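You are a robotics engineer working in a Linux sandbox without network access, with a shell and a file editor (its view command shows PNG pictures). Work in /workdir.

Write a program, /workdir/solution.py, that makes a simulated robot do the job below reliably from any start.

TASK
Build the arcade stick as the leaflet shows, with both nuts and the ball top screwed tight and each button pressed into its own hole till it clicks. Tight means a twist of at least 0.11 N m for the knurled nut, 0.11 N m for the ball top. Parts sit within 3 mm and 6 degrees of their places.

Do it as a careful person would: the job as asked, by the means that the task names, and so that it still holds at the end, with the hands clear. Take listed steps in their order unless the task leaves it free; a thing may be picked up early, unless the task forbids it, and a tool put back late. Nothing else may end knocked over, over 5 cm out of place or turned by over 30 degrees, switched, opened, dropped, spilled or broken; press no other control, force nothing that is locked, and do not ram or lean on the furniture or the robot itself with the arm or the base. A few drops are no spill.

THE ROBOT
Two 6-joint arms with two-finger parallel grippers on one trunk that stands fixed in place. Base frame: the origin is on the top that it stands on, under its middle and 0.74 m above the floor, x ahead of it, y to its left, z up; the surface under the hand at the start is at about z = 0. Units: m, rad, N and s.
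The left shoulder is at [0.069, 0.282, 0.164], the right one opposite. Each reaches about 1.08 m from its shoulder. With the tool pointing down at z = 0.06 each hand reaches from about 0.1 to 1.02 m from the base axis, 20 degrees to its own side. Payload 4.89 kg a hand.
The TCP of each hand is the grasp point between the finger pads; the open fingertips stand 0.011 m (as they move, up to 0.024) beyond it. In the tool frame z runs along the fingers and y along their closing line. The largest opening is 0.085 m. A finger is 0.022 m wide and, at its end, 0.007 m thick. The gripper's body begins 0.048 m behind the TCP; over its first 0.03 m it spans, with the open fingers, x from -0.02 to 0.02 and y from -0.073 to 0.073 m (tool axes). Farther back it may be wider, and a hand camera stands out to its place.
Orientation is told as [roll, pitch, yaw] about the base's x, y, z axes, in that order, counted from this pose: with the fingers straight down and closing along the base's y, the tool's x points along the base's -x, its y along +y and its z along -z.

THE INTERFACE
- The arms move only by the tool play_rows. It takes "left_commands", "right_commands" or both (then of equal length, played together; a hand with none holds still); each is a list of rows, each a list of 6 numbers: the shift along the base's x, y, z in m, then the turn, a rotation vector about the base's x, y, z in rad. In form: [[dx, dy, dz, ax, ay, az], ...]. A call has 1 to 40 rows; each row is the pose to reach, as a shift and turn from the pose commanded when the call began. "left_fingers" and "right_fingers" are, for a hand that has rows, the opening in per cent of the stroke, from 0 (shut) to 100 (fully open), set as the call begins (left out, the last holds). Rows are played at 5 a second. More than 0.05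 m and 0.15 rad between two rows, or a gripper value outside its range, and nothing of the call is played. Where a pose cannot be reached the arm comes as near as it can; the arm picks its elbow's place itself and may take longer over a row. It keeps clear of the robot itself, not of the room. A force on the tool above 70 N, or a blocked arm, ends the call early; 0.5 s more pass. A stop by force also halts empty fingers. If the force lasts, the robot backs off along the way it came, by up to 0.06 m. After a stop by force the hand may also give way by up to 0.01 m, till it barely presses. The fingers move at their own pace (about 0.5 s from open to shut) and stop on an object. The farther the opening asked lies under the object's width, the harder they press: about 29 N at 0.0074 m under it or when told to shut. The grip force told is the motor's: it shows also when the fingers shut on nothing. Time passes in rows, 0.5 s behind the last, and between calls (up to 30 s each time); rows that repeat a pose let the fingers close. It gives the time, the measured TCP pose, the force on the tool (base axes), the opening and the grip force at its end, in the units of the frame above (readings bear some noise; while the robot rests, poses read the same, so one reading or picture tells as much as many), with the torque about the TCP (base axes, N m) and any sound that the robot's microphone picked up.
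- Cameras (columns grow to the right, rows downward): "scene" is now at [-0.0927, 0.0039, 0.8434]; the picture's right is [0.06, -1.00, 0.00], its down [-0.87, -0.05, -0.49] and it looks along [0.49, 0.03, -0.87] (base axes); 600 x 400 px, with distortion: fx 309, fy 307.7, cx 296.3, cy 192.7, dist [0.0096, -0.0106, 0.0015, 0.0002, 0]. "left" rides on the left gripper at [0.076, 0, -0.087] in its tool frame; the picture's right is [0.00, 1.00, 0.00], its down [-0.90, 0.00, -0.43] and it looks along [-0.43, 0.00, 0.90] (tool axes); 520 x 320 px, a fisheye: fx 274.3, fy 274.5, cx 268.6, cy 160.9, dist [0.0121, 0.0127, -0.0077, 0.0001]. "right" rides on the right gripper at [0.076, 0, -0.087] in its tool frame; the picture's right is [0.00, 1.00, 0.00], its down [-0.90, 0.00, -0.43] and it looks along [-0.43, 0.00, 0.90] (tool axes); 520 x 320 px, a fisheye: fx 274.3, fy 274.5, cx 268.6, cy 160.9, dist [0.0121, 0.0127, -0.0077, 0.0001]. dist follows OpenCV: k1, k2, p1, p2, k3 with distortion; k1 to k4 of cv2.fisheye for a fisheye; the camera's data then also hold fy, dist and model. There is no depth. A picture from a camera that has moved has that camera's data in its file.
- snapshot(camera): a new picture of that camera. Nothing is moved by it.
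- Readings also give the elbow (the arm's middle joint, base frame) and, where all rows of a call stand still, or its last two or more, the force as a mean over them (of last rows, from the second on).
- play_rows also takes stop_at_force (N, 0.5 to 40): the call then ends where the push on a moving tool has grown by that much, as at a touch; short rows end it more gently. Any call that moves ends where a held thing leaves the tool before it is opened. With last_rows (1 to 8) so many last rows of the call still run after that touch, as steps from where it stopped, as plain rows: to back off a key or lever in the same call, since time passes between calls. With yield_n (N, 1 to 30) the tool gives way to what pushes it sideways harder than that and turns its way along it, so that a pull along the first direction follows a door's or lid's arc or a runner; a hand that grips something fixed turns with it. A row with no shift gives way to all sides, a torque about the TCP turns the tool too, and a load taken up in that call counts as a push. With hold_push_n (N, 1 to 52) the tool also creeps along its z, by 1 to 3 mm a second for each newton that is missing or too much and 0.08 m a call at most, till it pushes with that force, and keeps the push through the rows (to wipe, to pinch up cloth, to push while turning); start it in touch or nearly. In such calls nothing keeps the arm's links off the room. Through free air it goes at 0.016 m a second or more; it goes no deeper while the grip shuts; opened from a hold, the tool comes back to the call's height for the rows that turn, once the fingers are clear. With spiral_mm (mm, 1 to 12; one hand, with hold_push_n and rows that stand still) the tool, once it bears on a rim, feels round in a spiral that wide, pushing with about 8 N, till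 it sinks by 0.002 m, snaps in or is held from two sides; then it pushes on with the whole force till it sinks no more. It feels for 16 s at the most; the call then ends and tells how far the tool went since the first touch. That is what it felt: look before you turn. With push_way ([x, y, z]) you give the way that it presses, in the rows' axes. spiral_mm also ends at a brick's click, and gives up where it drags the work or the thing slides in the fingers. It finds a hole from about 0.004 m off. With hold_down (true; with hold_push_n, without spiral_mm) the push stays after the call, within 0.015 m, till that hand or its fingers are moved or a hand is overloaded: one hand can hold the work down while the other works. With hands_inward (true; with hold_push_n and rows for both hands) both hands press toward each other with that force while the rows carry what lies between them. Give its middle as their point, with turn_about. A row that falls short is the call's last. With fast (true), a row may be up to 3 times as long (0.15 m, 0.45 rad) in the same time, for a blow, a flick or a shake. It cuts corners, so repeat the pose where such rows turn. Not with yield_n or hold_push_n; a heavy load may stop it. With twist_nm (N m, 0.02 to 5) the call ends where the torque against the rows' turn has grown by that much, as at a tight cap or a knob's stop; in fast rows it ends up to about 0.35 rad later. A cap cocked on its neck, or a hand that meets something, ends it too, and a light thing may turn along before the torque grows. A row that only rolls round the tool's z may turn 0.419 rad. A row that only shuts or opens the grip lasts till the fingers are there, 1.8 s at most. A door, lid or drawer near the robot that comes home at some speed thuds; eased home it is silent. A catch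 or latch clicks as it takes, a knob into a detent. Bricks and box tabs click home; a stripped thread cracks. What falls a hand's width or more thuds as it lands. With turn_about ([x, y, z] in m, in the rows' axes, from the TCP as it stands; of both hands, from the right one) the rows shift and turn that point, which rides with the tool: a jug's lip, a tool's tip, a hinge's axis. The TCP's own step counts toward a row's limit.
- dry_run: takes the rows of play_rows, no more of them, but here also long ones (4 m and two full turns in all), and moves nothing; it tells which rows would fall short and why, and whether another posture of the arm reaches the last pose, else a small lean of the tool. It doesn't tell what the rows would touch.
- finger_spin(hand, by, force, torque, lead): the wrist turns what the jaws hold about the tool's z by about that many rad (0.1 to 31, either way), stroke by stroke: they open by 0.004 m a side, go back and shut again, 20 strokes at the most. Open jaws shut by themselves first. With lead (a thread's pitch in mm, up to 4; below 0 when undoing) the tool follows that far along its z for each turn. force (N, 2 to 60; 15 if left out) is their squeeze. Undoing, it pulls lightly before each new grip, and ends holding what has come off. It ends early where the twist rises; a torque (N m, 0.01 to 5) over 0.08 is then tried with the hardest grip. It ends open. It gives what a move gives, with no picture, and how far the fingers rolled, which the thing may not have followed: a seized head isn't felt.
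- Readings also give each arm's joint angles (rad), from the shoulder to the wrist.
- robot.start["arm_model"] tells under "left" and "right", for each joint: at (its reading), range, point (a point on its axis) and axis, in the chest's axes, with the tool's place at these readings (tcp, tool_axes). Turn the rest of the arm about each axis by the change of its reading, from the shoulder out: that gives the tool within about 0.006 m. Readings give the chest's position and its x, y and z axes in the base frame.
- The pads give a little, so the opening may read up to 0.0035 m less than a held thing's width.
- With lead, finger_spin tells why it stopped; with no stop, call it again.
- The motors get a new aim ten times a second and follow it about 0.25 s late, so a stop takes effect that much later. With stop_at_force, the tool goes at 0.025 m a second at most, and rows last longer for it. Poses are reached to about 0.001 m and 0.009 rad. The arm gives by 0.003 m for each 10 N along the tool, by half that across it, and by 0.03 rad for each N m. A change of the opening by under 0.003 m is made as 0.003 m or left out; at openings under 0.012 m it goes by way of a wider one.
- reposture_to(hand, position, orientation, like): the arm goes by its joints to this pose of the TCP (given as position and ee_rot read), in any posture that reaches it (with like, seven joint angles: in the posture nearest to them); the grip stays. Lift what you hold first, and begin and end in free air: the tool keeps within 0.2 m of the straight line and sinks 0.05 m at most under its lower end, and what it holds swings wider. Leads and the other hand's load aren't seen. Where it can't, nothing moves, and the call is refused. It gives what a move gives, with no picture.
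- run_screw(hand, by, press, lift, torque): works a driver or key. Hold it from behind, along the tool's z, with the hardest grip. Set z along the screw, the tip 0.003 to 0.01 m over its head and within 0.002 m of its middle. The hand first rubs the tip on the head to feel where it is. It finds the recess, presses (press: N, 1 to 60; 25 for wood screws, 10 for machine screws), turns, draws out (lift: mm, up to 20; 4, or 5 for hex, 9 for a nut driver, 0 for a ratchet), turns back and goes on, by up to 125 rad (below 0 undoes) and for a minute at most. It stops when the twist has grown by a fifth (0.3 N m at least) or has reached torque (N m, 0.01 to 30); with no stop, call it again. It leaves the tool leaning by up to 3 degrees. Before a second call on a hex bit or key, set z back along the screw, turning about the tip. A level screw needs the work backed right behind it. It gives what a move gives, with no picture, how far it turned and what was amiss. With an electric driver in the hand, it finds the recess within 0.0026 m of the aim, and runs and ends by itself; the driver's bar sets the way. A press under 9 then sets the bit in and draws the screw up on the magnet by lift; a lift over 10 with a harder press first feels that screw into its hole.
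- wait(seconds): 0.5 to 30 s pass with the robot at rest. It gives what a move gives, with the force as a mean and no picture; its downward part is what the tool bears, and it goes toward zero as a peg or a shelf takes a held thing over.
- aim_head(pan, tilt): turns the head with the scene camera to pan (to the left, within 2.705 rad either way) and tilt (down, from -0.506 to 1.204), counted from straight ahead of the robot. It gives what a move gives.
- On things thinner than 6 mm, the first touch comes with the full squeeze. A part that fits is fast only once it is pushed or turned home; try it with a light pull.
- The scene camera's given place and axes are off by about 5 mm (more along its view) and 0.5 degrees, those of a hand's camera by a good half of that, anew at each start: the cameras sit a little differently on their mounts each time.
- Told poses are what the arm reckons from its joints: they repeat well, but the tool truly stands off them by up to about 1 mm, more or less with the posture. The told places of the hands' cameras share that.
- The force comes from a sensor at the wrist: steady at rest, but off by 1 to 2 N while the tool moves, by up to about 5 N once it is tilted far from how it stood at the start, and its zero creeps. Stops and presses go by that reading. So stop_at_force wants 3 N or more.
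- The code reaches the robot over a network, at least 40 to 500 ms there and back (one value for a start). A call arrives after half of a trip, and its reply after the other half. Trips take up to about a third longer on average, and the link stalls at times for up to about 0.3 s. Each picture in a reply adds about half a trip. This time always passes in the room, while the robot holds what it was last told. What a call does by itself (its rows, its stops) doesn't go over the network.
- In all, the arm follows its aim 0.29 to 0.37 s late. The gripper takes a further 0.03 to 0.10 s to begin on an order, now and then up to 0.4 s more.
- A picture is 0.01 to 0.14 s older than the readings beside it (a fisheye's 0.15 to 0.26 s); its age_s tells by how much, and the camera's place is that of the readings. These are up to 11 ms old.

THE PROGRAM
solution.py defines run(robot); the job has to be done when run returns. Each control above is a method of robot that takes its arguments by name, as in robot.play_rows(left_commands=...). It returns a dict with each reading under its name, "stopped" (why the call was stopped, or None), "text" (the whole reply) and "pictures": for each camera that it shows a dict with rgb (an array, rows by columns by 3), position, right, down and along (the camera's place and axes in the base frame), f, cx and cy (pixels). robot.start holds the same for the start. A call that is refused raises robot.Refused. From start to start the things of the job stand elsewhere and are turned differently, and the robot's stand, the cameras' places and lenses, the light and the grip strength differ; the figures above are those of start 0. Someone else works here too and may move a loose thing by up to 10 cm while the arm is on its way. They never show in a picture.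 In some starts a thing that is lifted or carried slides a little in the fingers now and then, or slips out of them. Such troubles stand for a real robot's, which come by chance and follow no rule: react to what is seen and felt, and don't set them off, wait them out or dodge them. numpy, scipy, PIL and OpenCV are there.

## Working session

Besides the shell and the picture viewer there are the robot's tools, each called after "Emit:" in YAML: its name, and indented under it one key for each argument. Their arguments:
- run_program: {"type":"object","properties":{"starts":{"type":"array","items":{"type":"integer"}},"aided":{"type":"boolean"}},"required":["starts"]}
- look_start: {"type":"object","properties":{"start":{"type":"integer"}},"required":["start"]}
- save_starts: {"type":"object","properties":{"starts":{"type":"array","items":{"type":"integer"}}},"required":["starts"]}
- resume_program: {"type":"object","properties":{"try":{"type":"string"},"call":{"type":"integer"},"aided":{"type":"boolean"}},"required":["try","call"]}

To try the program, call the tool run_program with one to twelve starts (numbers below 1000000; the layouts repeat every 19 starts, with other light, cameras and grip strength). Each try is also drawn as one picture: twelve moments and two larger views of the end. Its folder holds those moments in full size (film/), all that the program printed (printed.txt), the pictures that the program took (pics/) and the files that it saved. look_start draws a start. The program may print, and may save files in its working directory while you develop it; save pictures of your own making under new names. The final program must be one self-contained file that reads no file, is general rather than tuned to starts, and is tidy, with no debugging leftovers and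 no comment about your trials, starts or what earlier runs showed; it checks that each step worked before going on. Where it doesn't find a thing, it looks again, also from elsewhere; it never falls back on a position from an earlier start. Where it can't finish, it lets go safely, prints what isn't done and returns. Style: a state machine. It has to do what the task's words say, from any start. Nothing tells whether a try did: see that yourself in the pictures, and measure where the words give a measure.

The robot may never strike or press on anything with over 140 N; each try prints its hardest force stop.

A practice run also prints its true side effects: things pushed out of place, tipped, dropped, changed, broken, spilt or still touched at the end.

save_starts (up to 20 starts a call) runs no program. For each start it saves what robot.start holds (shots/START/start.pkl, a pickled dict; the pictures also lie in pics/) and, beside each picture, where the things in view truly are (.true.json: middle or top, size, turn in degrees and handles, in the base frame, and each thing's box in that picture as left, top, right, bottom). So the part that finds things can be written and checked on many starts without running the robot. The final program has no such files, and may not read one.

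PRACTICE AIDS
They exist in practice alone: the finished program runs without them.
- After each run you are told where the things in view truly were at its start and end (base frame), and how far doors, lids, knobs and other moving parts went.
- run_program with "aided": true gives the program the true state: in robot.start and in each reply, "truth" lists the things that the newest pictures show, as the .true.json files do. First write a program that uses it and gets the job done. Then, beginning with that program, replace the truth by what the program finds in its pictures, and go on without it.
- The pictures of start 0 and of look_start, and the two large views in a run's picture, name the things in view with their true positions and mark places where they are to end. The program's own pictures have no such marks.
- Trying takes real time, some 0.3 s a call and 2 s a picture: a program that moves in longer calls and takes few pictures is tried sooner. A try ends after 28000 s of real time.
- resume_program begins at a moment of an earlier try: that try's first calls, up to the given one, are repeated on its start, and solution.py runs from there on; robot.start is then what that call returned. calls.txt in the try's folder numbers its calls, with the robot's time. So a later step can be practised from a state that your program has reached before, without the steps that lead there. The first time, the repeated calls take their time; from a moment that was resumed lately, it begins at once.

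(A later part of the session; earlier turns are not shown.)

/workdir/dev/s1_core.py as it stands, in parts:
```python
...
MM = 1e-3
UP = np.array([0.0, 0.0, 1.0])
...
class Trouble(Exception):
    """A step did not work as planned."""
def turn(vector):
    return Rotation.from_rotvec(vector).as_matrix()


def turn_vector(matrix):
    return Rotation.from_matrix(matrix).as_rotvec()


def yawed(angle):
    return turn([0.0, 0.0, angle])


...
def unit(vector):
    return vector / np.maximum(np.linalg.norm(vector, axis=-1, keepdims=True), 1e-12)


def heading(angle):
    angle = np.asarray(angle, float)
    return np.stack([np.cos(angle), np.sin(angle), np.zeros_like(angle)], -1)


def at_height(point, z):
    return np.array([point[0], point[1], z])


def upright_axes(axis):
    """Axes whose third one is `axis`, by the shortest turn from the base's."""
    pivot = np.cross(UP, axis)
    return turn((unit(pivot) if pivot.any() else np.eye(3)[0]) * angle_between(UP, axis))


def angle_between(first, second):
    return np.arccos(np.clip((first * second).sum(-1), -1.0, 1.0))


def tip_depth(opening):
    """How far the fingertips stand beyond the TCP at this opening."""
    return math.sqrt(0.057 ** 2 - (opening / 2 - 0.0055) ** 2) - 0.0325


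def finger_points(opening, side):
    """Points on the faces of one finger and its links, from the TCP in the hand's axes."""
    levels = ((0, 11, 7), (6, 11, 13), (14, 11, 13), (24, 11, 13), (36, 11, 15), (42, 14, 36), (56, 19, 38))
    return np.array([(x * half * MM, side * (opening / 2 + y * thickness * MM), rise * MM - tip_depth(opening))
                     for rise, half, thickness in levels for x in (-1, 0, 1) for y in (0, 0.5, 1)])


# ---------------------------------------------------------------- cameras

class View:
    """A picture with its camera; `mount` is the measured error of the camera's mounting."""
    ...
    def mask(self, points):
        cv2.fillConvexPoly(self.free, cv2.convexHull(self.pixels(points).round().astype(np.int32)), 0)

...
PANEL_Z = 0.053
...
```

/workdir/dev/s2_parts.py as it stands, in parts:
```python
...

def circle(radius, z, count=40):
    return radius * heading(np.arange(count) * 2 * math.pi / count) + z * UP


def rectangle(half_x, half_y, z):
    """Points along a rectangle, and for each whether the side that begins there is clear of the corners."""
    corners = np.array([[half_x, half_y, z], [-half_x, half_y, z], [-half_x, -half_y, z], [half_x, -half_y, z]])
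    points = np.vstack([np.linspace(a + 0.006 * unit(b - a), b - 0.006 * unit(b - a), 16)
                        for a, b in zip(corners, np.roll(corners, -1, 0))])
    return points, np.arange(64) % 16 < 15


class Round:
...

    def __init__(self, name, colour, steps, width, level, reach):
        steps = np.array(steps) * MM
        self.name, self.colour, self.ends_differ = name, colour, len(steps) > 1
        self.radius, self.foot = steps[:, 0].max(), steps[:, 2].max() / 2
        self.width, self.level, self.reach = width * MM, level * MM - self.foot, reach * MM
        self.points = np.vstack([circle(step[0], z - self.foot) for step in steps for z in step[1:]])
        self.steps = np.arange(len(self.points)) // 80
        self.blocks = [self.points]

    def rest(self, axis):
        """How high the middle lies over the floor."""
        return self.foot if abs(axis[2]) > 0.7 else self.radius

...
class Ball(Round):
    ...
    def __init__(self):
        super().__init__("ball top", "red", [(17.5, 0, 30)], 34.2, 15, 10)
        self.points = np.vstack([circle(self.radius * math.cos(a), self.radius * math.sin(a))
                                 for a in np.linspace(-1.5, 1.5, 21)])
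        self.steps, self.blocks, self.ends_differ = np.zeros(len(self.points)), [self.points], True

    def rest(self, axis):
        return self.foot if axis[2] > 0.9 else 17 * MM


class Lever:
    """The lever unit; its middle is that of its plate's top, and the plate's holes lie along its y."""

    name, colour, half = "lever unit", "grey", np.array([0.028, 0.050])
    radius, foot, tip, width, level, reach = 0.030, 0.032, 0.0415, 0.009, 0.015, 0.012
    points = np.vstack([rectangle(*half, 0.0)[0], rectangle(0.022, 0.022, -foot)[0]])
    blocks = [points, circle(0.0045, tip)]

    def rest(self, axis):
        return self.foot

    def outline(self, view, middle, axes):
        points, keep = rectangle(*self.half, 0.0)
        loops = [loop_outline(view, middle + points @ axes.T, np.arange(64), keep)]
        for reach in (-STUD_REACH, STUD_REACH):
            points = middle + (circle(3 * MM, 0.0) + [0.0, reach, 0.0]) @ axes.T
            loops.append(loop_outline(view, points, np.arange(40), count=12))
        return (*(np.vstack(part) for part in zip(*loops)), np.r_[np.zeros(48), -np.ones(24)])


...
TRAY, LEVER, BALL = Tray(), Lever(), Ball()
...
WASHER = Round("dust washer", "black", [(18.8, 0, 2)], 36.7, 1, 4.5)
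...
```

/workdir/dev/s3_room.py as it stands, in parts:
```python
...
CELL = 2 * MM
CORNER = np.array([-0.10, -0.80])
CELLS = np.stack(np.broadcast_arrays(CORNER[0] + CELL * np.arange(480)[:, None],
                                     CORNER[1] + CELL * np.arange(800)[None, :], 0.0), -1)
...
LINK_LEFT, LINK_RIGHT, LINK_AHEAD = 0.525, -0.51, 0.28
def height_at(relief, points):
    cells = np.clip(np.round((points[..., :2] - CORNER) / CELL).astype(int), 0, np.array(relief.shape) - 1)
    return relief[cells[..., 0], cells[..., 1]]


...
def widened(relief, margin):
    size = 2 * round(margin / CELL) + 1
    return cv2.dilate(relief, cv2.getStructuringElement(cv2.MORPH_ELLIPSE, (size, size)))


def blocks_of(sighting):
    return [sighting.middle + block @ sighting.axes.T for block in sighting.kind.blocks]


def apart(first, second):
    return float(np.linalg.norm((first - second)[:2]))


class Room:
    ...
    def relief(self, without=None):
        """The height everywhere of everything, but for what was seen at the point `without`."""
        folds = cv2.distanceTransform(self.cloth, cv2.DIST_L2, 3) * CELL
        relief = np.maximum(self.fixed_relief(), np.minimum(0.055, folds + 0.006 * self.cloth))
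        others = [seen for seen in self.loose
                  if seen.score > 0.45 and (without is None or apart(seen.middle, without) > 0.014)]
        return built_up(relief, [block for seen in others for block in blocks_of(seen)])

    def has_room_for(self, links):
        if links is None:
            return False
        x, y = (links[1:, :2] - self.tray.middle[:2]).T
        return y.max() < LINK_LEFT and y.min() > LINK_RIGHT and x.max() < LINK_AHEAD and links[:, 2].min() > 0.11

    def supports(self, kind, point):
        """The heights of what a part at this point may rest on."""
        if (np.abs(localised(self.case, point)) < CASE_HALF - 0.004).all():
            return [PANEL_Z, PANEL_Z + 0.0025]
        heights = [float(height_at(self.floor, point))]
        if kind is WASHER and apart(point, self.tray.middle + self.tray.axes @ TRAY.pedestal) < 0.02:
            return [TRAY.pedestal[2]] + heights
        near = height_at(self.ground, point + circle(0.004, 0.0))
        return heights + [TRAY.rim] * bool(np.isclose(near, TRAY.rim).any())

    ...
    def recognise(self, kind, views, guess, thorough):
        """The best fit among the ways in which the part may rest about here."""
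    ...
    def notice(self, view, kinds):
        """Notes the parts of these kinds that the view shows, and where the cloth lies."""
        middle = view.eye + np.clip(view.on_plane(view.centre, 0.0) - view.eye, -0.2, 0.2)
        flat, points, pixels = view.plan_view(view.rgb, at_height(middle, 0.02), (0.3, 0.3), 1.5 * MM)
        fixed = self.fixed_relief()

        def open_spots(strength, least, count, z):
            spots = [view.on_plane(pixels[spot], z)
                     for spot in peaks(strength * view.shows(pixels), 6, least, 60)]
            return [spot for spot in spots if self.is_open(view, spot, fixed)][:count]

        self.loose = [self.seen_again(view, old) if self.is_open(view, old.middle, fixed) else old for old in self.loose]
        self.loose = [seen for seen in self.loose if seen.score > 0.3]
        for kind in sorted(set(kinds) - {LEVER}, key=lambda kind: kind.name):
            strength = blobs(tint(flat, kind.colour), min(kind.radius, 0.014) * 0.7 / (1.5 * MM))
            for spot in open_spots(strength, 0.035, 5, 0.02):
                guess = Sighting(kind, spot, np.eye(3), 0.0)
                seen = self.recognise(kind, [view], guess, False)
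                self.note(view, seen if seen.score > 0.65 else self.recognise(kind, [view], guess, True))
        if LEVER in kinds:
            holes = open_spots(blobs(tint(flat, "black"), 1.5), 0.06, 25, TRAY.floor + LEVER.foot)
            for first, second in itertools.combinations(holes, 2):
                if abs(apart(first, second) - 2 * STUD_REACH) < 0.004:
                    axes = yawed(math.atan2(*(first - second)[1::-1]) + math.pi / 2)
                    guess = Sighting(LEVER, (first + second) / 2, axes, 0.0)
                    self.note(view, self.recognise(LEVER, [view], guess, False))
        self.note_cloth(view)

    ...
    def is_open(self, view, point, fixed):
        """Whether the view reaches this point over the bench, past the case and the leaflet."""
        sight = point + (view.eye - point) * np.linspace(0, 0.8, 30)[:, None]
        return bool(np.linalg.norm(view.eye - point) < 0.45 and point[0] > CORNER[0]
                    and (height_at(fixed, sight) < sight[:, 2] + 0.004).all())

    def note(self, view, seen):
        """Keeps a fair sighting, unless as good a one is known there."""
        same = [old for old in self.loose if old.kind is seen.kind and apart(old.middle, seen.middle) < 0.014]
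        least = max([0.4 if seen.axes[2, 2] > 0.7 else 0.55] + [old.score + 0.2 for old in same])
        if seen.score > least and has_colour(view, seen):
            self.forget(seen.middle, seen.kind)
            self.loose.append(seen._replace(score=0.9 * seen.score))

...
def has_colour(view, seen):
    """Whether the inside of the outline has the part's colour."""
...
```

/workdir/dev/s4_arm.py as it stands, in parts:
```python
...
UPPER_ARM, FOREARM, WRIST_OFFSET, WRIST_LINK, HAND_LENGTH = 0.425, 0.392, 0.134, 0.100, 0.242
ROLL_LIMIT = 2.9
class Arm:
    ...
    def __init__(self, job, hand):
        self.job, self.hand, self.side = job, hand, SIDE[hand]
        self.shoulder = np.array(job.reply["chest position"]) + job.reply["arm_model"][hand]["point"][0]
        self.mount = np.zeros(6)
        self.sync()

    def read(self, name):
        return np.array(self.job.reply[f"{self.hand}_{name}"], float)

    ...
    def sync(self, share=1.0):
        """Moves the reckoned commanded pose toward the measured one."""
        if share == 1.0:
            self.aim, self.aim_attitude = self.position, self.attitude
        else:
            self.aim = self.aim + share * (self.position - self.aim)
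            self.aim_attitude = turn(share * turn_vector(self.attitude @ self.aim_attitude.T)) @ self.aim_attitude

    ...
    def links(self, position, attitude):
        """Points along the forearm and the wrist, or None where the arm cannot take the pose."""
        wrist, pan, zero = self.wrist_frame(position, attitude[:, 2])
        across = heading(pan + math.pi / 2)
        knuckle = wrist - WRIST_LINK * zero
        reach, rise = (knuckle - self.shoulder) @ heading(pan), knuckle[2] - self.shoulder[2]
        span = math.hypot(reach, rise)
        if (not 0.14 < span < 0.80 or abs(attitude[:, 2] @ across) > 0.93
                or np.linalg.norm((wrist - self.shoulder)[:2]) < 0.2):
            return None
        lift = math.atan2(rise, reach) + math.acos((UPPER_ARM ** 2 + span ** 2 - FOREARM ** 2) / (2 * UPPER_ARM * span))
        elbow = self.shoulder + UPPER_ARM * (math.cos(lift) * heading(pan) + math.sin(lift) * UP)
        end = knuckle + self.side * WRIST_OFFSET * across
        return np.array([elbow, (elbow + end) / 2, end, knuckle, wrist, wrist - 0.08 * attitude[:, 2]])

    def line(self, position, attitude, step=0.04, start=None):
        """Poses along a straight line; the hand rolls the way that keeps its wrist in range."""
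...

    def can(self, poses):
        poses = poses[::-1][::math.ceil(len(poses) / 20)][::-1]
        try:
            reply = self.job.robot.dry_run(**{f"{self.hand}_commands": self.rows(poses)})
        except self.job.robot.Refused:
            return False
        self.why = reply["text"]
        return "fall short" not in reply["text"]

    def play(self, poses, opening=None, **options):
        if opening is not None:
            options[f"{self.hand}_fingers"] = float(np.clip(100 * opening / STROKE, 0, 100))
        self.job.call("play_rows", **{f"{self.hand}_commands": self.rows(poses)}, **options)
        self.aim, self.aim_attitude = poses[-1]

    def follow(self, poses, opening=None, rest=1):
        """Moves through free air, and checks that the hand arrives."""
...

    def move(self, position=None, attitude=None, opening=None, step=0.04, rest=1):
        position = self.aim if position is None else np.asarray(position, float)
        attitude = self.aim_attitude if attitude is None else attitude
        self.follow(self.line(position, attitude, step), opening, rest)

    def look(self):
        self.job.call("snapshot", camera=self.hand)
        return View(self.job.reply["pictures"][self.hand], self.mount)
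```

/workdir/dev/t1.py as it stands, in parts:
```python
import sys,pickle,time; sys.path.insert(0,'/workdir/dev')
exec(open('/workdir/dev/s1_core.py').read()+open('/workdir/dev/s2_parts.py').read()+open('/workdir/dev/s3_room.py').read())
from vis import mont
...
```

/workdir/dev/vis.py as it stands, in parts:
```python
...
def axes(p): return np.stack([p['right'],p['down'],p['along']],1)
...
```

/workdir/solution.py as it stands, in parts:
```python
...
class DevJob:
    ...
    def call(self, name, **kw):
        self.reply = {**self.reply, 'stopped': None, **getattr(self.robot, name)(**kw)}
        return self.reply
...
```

```bash
cd /workdir; python3 - <<'E'
s=open('dev/s2_parts.py').read()
s=s.replace('[(17.5, 0, 30)], 34.2','[(17.3, 0, 30.4)], 34.2').replace("34.2, 15, 10)","34.2, 15.2, 10)")
s=s.replace('''    def __init__(self, name, colour, steps, width, level, reach):''','''    span = 0.014

    def __init__(self, name, colour, steps, width, level, reach):''')
s=s.replace("radius, foot, tip, width, level, reach = 0.030,","span, radius, foot, tip, width, level, reach = 0.045, 0.030,")
open('dev/s2_parts.py','w').write(s)
s=open('dev/s1_core.py').read()
s=s.replace("for x in (-1, 0, 1) for y in (0, 0.5, 1)])","for x in (-1, -0.5, 0, 0.5, 1) for y in (0, 0.5, 1)])")
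s=s.replace('''# ---------------------------------------------------------------- cameras
''','''def hand_points(opening):
    """Points on the fingers, the gripper's body, the wrist and the camera."""
    body = [(x, y, 0.048) for x in (-0.02, 0.02) for y in np.linspace(-0.073, 0.073, 9)]
    camera = [(x, y, z) for x, z in ((-0.052, 0.075), (-0.076, 0.075), (-0.100, 0.075), (-0.112, 0.11))
              for y in (-0.024, 0, 0.024)]
    return np.vstack([finger_points(opening, 1), finger_points(opening, -1), body, camera,
                      circle(0.040, 0.08, 12), circle(0.045, 0.12, 12), circle(0.050, 0.17, 12)])


# ---------------------------------------------------------------- cameras
''')
s=s.replace('''def tip_depth(opening):''','''def leaning(yaw, tilt):
    """The attitude whose back leans toward the heading `yaw`, with the camera on its upper side."""
    return yawed(yaw) @ turn([0.0, tilt, 0.0])


def circle(radius, z, count=40):
    return radius * heading(np.arange(count) * 2 * math.pi / count) + z * UP


def tip_depth(opening):''')
open('dev/s1_core.py','w').write(s)
s=open('dev/s2_parts.py').read()
a=s.index("def circle(");b=s.index("def rectangle")
open('dev/s2_parts.py','w').write(s[:a]+s[b:])
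s=open('dev/s3_room.py').read()
s=s.replace('''but for what was seen at the point `without`.''','''but for what was seen where the sighting `without` is.''')
s=s.replace("apart(seen.middle, without) > 0.014)]","apart(seen.middle, without.middle) > without.kind.span)]")
s=s.replace('''        others = [seen for seen in self.loose
                  if seen.score > 0.45 and (without''','''        others = [seen for seen in self.loose if seen.score > 0.45
                  and (without''')
a=s.index("    def has_room_for");b=s.index("    def supports")
s=s[:a]+'''    def overreach(self, links):
        """How far the arm's links lie beyond the space that is free for them."""
        if links is None:
            return 1.0
        x, y = (links[1:, :2] - self.tray.middle[:2]).T
        return max(0.0, y.max() - LINK_LEFT, LINK_RIGHT - y.min(), x.max() - LINK_AHEAD, 0.09 - links[:, 2].min())

'''+s[b:]
s=s.replace("if seen.score > least and has_colour(view, seen):","if seen.score > least and has_colour(view, seen) and self.is_open(view, seen.middle, fixed):")
s=s.replace("def note(self, view, seen):","def note(self, view, seen, fixed):").replace("guess, True))\n        if LEVER","guess, True), fixed)\n        if LEVER").replace("self.recognise(LEVER, [view], guess, False))","self.recognise(LEVER, [view], guess, False), fixed)")
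s=s.replace('''        return bool(np.linalg.norm(view.eye - point) < 0.45 and point[0] > CORNER[0]
''','''        return bool(np.linalg.norm(view.eye - point) < 0.45 and point[0] > CORNER[0] and point[2] < PANEL_Z
''')
open('dev/s3_room.py','w').write(s)
s=open('dev/s4_arm.py').read()
s=s.replace("np.linalg.norm((wrist - self.shoulder)[:2]) < 0.2)","apart(wrist, self.shoulder) < 0.235)")
s=s.replace('''        self.why = reply["text"]\n''','')
s=s.replace("        self.mount = np.zeros(6)\n","        self.mount, self.held = None, None\n")
a=s.index("    def move(self")
s=s[:a]+'''    def move(self, position=None, attitude=None, opening=None, step=0.04, rest=1):
        position = self.aim if position is None else np.asarray(position, float)
        attitude = self.aim_attitude if attitude is None else attitude
        self.follow(self.line(position, attitude, step), opening, rest)

    def settle(self, position, attitude):
        """Goes to a near pose, and makes up for what is missing there."""
        self.move(position, attitude, step=0.02, rest=2)
        for _ in range(2):
            if apart(self.position, position) > 0.3 * MM:
                self.sync()
                self.move(position, attitude)

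    def touch(self, position, force, step=2 * MM):
        """Goes straight toward the position; tells whether it ended at a touch."""
        poses = self.line(position, self.aim_attitude, step)
        poses += poses[-1:]
        for first in range(0, len(poses), 40):
            self.play(poses[first:first + 40], stop_at_force=force)
            if self.job.reply["stopped"]:
                self.sync()
                return True
        if np.linalg.norm(self.position - position) > 4 * MM:
            self.sync()
            raise Trouble(f"the {self.hand} arm stopped short")
        return False

    def set_fingers(self, opening):
        self.play([(self.aim, self.aim_attitude)] * 4, opening)

    # -- what the hand holds and sees

    def to_base(self, seen):
        return seen._replace(middle=self.position + self.attitude @ seen.middle, axes=self.attitude @ seen.axes)

    def to_hand(self, seen):
        return seen._replace(middle=(seen.middle - self.position) @ self.attitude, axes=self.attitude.T @ seen.axes)

    def points(self, opening=None):
        """Points on the hand and on what it holds, in its own axes."""
        return np.vstack([hand_points(opening or self.width), *(blocks_of(self.held) if self.held else [])])

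    def look(self, past_load=True):
        self.job.call("snapshot", camera=self.hand)
        return self.view(past_load)

    def view(self, past_load=True):
        """The last picture, without the fingers and, if so asked, without what they hold."""
        view = View(self.job.pictures[self.hand], self.mount)
        for side in (1, -1):
            view.mask(self.position + finger_points(self.width, side) @ self.attitude.T)
        if self.held and past_load:
            view.mask(blocks_of(self.to_base(self.held))[0])
        return view
'''
open('dev/s4_arm.py','w').write(s)
E
cat > dev/s5_plan.py <<'E'


# ---------------------------------------------------------------- planning

Pose = namedtuple("Pose", "cost position attitude opening")

# How far the hand may lean over the bench with its camera on the upper side, and on the lower one.
LEAN_UP, LEAN_DOWN = math.radians(62), math.radians(40)
APPROACH = 0.06


def is_upright(seen):
    return seen.axes[2, 2] > 0.996


def crowding(reliefs, points):
    """A cost for the nearness of these points to the relief, given as widened more and more."""
    depths = [(height_at(relief, points) - points[..., 2]).max() for relief in reliefs]
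    return 8.0 * (depths[0] > 0) + 300 * max(depths[0], 0) + 1.0 * (depths[1] > 0) + 0.3 * (depths[2] > 0)


def swept(position, attitude, opening):
    """The hand's points on its way to the pose along its own axis."""
    backs = np.array([0.0, 0.008, 0.02, 0.04, APPROACH])[:, None, None] * UP
    return position + (hand_points(opening) + backs) @ attitude.T


class Planner:
    """Chooses grasps, places to set a part down, and ways between them."""

    def __init__(self, room):
        self.room = room

    def reliefs(self, without=None):
        relief = self.room.relief(without)
        return [widened(relief, margin * MM) for margin in (2, 4, 8)]

    def home(self, arm):
        return np.array([self.room.tray.middle[0] + 0.05, self.room.tray.middle[1] + 0.27 * arm.side, 0.24])

    def allows(self, arm, position, attitude):
        return self.room.overreach(arm.links(position, attitude)) == 0 and abs(arm.roll(position, attitude)) < ROLL_LIMIT

    def route(self, arm, position, attitude, opening=None, onward=None):
        """The lowest clear way to the pose from which the hand can go `onward`, or None."""
        relief, points = widened(self.room.relief(), 0.008), arm.points(opening)
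        allowed = self.room.overreach(arm.links(arm.aim, arm.aim_attitude))
        start, refusals = (arm.aim, arm.aim_attitude), 0

        def is_clear(pose):
            hand = pose[0] + points @ pose[1].T
            return ((height_at(relief, hand) < hand[:, 2] - 0.008).all()
                    and self.room.overreach(arm.links(*pose)) <= allowed + 0.005)

        for hub, height in itertools.product((False, True), (0.0, 0.10, 0.125, 0.15, 0.18, 0.24)):
            stops = [(at_height(arm.aim, max(height, arm.aim[2])), arm.aim_attitude)]
            stops += [(at_height(self.home(arm), max(height, 0.15)), np.eye(3))] * hub
            stops += [(at_height(position, max(height, position[2])), attitude), (position, attitude)]
            legs = [arm.line(*stop, start=last) for last, stop in zip([start] + stops, stops)]
            if refusals > hub or not all(is_clear(pose) for leg in legs[1:] for pose in leg):
                continue
            poses = [pose for leg in legs for pose in leg + leg[-1:] * (len(leg) > 1)]
            if arm.can(poses, [] if onward is None else arm.line(onward, attitude, start=stops[-1])):
                return poses
            refusals = hub + 1
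        return None

    def best(self, arm, poses):
        """The cheapest pose that the arm can come up to along the hand's axis, with the way to its approach."""
        failed = []

        def cost(pose):
            wrist = pose.position + HAND_LENGTH * pose.attitude[:, 2]
            return pose.cost + sum(0.8 for other in failed if np.linalg.norm(wrist - other) < 0.03)

        poses = list(poses)
        while poses and len(failed) < 14:
            pose = poses.pop(min(range(len(poses)), key=lambda k: cost(poses[k])))
            for approach in (APPROACH, 0.09, 0.12):
                before = pose.position + approach * pose.attitude[:, 2]
                if self.has_space(arm, before, pose):
                    way = self.route(arm, before, pose.attitude, pose.opening, pose.position)
                    if way:
                        return pose, way
                    break
            failed.append(pose.position + HAND_LENGTH * pose.attitude[:, 2])
        raise Trouble(f"no way for the {arm.hand} arm")

    def has_space(self, arm, position, pose):
        hand = position + arm.points(pose.opening) @ pose.attitude.T
        return (height_at(widened(self.room.relief(), 0.008), hand) < hand[:, 2] - 0.008).all()

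    def effort(self, arm, position, attitude):
        roll = arm.roll(position, attitude)
        return 0.08 * abs(roll) + 0.05 * abs(roll - arm.roll(arm.aim, arm.aim_attitude))

    def grasps(self, arm, seen, shun=None):
        """Ways to take the part: straight down if it stands, else leaning toward its top so as to right it."""
        kind, axis = seen.kind, seen.axes[:, 2]
        reliefs, lean = self.reliefs(seen), angle_between(axis, UP)
        floor = seen.middle[2] - kind.rest(axis) - (0.004 if kind is WASHER and seen.middle[2] > 0.012 else 0)
        toward = math.atan2(axis[1], axis[0])
        if kind is LEVER:
            yaws = turn_vector(seen.axes)[2] + np.array([0.5, -0.5]) * math.pi
        elif 0.3 < lean < 2.9 and kind is not BALL:
            yaws = toward + np.array([0.0, math.pi])
        else:
            yaws = toward + np.radians(np.arange(0, 360, 10))
        for yaw, tilt in itertools.product(yaws, np.radians([0, 17, 30, 40, 50, 60, -17, -30, -40])):
            attitude = leaning(yaw, tilt)
            back = attitude[:, 2]
            tip = seen.middle + kind.level * axis - back * (kind.reach if lean < 0.3 else min(kind.reach, 0.4 * kind.radius))
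            lowest = floor + (0.4 * MM if kind is WASHER else 1.5 * MM) + 0.011 * abs(math.sin(tilt))
            position = at_height(tip, max(tip[2], lowest)) + tip_depth(kind.width) * back
            if not (self.allows(arm, position, attitude) and self.allows(arm, position + APPROACH * back, attitude)):
                continue
            own = attitude.T @ axis
            left = angle_between(own, UP)
            cost = self.effort(arm, position, attitude) + 0.5 * abs(tilt) + 2.0 * (left > 0.05) + 4.0 * abs(own[1])
            cost += 4.0 * max(0.0, left - (LEAN_UP if own[0] < 0 else LEAN_DOWN) + 0.02)
            if shun is not None:
                cost += 4.0 * abs(attitude[:, 1] @ shun)
            for gap, dearer in ((0.010, 0.0), (0.005, 0.4)):
                opening = kind.width + gap
                yield Pose(cost + dearer + crowding(reliefs, swept(position, attitude, opening)),
                           position, attitude, opening)

    def free_spots(self, arm, relief, count=8):
        """Points on the tray's floor, on the arm's side, that are far from everything."""
        room = cv2.distanceTransform((np.abs(relief - TRAY.floor) < MM).astype(np.uint8), cv2.DIST_L2, 5) * CELL
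        own = arm.side * (CELLS[..., 1] - self.room.tray.middle[1]) > -0.03
        room *= own & (np.linalg.norm(CELLS[..., :2] - arm.shoulder[:2], axis=-1) > 0.26)
        spots = []
        for _ in range(count):
            cell = np.unravel_index(room.argmax(), room.shape)
            spots.append((CELLS[cell] + TRAY.floor * UP, float(room[cell])))
            room *= np.linalg.norm(CELLS - CELLS[cell], axis=-1) > 0.03
        return spots

    def set_downs(self, arm):
        """Ways to set the held part on a free spot, as nearly upright as may be."""
        held, reliefs = arm.held, self.reliefs()
        righting = turn_vector(upright_axes(held.axes[:, 2]).T)
        full, opening = np.linalg.norm(righting), held.kind.width + 0.008
        limit = LEAN_DOWN + (LEAN_UP - LEAN_DOWN) * max(0.0, unit(righting)[1])
        leans = sorted({min(full, limit + 0.03), min(full, limit - 0.15), min(full, limit - 0.4)})
        for (spot, room), lean in itertools.product(self.free_spots(arm, self.room.relief()), leans):
            for yaw in np.radians(np.arange(0, 360, 15)):
                attitude = yawed(yaw) @ turn(unit(righting) * lean)
                part = (blocks_of(held)[0] @ attitude.T)[:, 2].min()
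                hand = (hand_points(held.kind.width) @ attitude.T)[:, 2].min()
                position = at_height(spot - attitude @ held.middle, spot[2] - min(part + 3 * MM, hand - 0.7 * MM))
                if self.allows(arm, position, attitude) and self.allows(arm, position + APPROACH * attitude[:, 2], attitude):
                    cost = self.effort(arm, position, attitude) + 6.0 * (full - lean)
                    cost += 60 * max(0.0, held.kind.radius + 0.03 - room) + 10 * (room < held.kind.radius + 0.004)
                    yield Pose(cost + crowding(reliefs, swept(position, attitude, opening)), position, attitude, opening)
E
python3 - <<'E'
s=open('/workdir/dev/s4_arm.py').read()
s=s.replace('''    def can(self, poses):
        poses = poses[::-1][::math.ceil(len(poses) / 20)][::-1]
''','''    def can(self, poses, onward=()):
        poses = poses[::-1][::math.ceil(len(poses) / 14)][::-1] + list(onward)
''')
open('/workdir/dev/s4_arm.py','w').write(s)
E
grep -n "finger_spin\|touch\|stop_at" -A1 runs/007_start0/solution.py | sed -n 1,60p; grep -n "spin" runs/007_start0/printed.txt | cut -c1-600 | head -8
```

```text
345:    def touch(self, A, dz, f=4, **kw):
346:        A.play(A.line(A.aim + [0, 0, dz], A.aim_attitude, 0.002), stop_at_force=f, **kw)
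347-    def settle(self, A, p):
--
366:            j.call('finger_spin', hand='left', by=31, lead=lead, torque=torque); j.show(L, 'spin'); L.sync()
367-            if 'twist at' in j.reply['text']: break
--
371:    L.move(at_height(s, 0.16)); j.settle(L, at_height(s, 0.062 + 0.0275 + 0.004)); j.touch(L, -0.014); j.show(L, 'down')
372-    spin(0.7)
--
376:    L.move(at_height(s, 0.16)); j.settle(L, at_height(s, 0.096 + 0.017 + 0.0245 + 0.004)); j.snap(L, 'cover2'); j.touch(L, -0.05); j.show(L, 'down'); j.snap(L, 'cover3')
377-    L.move(opening=0.03, rest=2); L.move(at_height(s, 0.15), rest=2); j.snap(L, 'cover4'); print(j.truth('cover'))
--
379:    L.move(at_height(s, 0.16)); j.settle(L, at_height(s, 0.096 + 0.021 + 0.004)); j.snap(L, 'washer2'); j.touch(L, -0.05); j.show(L, 'down'); j.snap(L, 'washer3')
380-    L.move(opening=0.05, rest=2); L.move(at_height(s, 0.15), rest=2); j.snap(L, 'washer4'); print(j.truth('washer'))
--
382:    L.move(at_height(s, 0.16)); j.settle(L, at_height(s, 0.096 + 0.005 + 0.0232 + 0.004)); j.snap(L, 'ball2'); j.touch(L, -0.02); j.show(L, 'down'); j.snap(L, 'ball3'); print(j.truth('ball'))
383-    spin(1.0)
--
390:        R.move(at_height(s, 0.16)); j.settle(R, at_height(s, 0.053 + 0.017 + 0.0235 + 0.004)); j.snap(R, name + '2'); j.touch(R, -0.03); j.show(R, 'down'); j.snap(R, name + '3'); print(j.truth(name))
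391-        R.move(opening=0.042, rest=2); R.move(at_height(s, 0.11), rest=2); j.snap(R, name + '4'); print(j.truth(name))
392:        R.move(opening=0.0, rest=3); j.touch(R, -0.04); j.show(R, 'press0')
393-        for k in range(9):
4:spin t 310.0 p [0.3947, 0.0625, 0.0851] r [0.002, -0.009, -3.142] F [-0.2, 0.3, -0.1] T [-0.03, 0.01, -0.02] w 0.0249 g 0.1 ['fingers rolled: 18.85', 'strokes: 7']
5:spin t 368.9 p [0.3945, 0.0628, 0.0821] r [-0.007, -0.005, -3.138] F [0.0, 0.5, 0.0] T [-0.05, 0.03, -0.01] w 0.0249 g 0.0 ['fingers rolled: 15.708', 'strokes: 6']
6:spin t 400.7 p [0.3946, 0.0632, 0.0813] r [0.0, 0.009, -0.248] F [-0.3, 0.4, 0.5] T [-0.04, -0.02, -0.02] w 0.0249 g 0.0 ['fingers rolled: 3.176', 'strokes: 4', 'stopped: the twist at the wrist rose to the torque asked for']
17:spin t 530.4 p [0.3533, 0.0642, 0.1187] r [0.0, 0.014, -3.141] F [-0.3, 0.5, -0.1] T [-0.06, -0.03, -0.02] w 0.0512 g 0.2 ['fingers rolled: 18.85', 'strokes: 7']
18:spin t 593.8 p [0.3524, 0.0644, 0.117] r [0.018, 0.009, 3.14] F [-0.5, 0.4, 0.1] T [-0.04, -0.05, 0.0] w 0.0512 g 0.1 ['fingers rolled: 15.708', 'strokes: 6']
19:spin t 619.6 p [0.3522, 0.0645, 0.116] r [0.016, -0.007, -2.082] F [-0.6, 0.2, 0.0] T [-0.01, -0.07, -0.04] w 0.0507 g 0.1 ['fingers rolled: 2.251', 'strokes: 3', 'stopped: the twist at the wrist rose to the torque asked for']
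```

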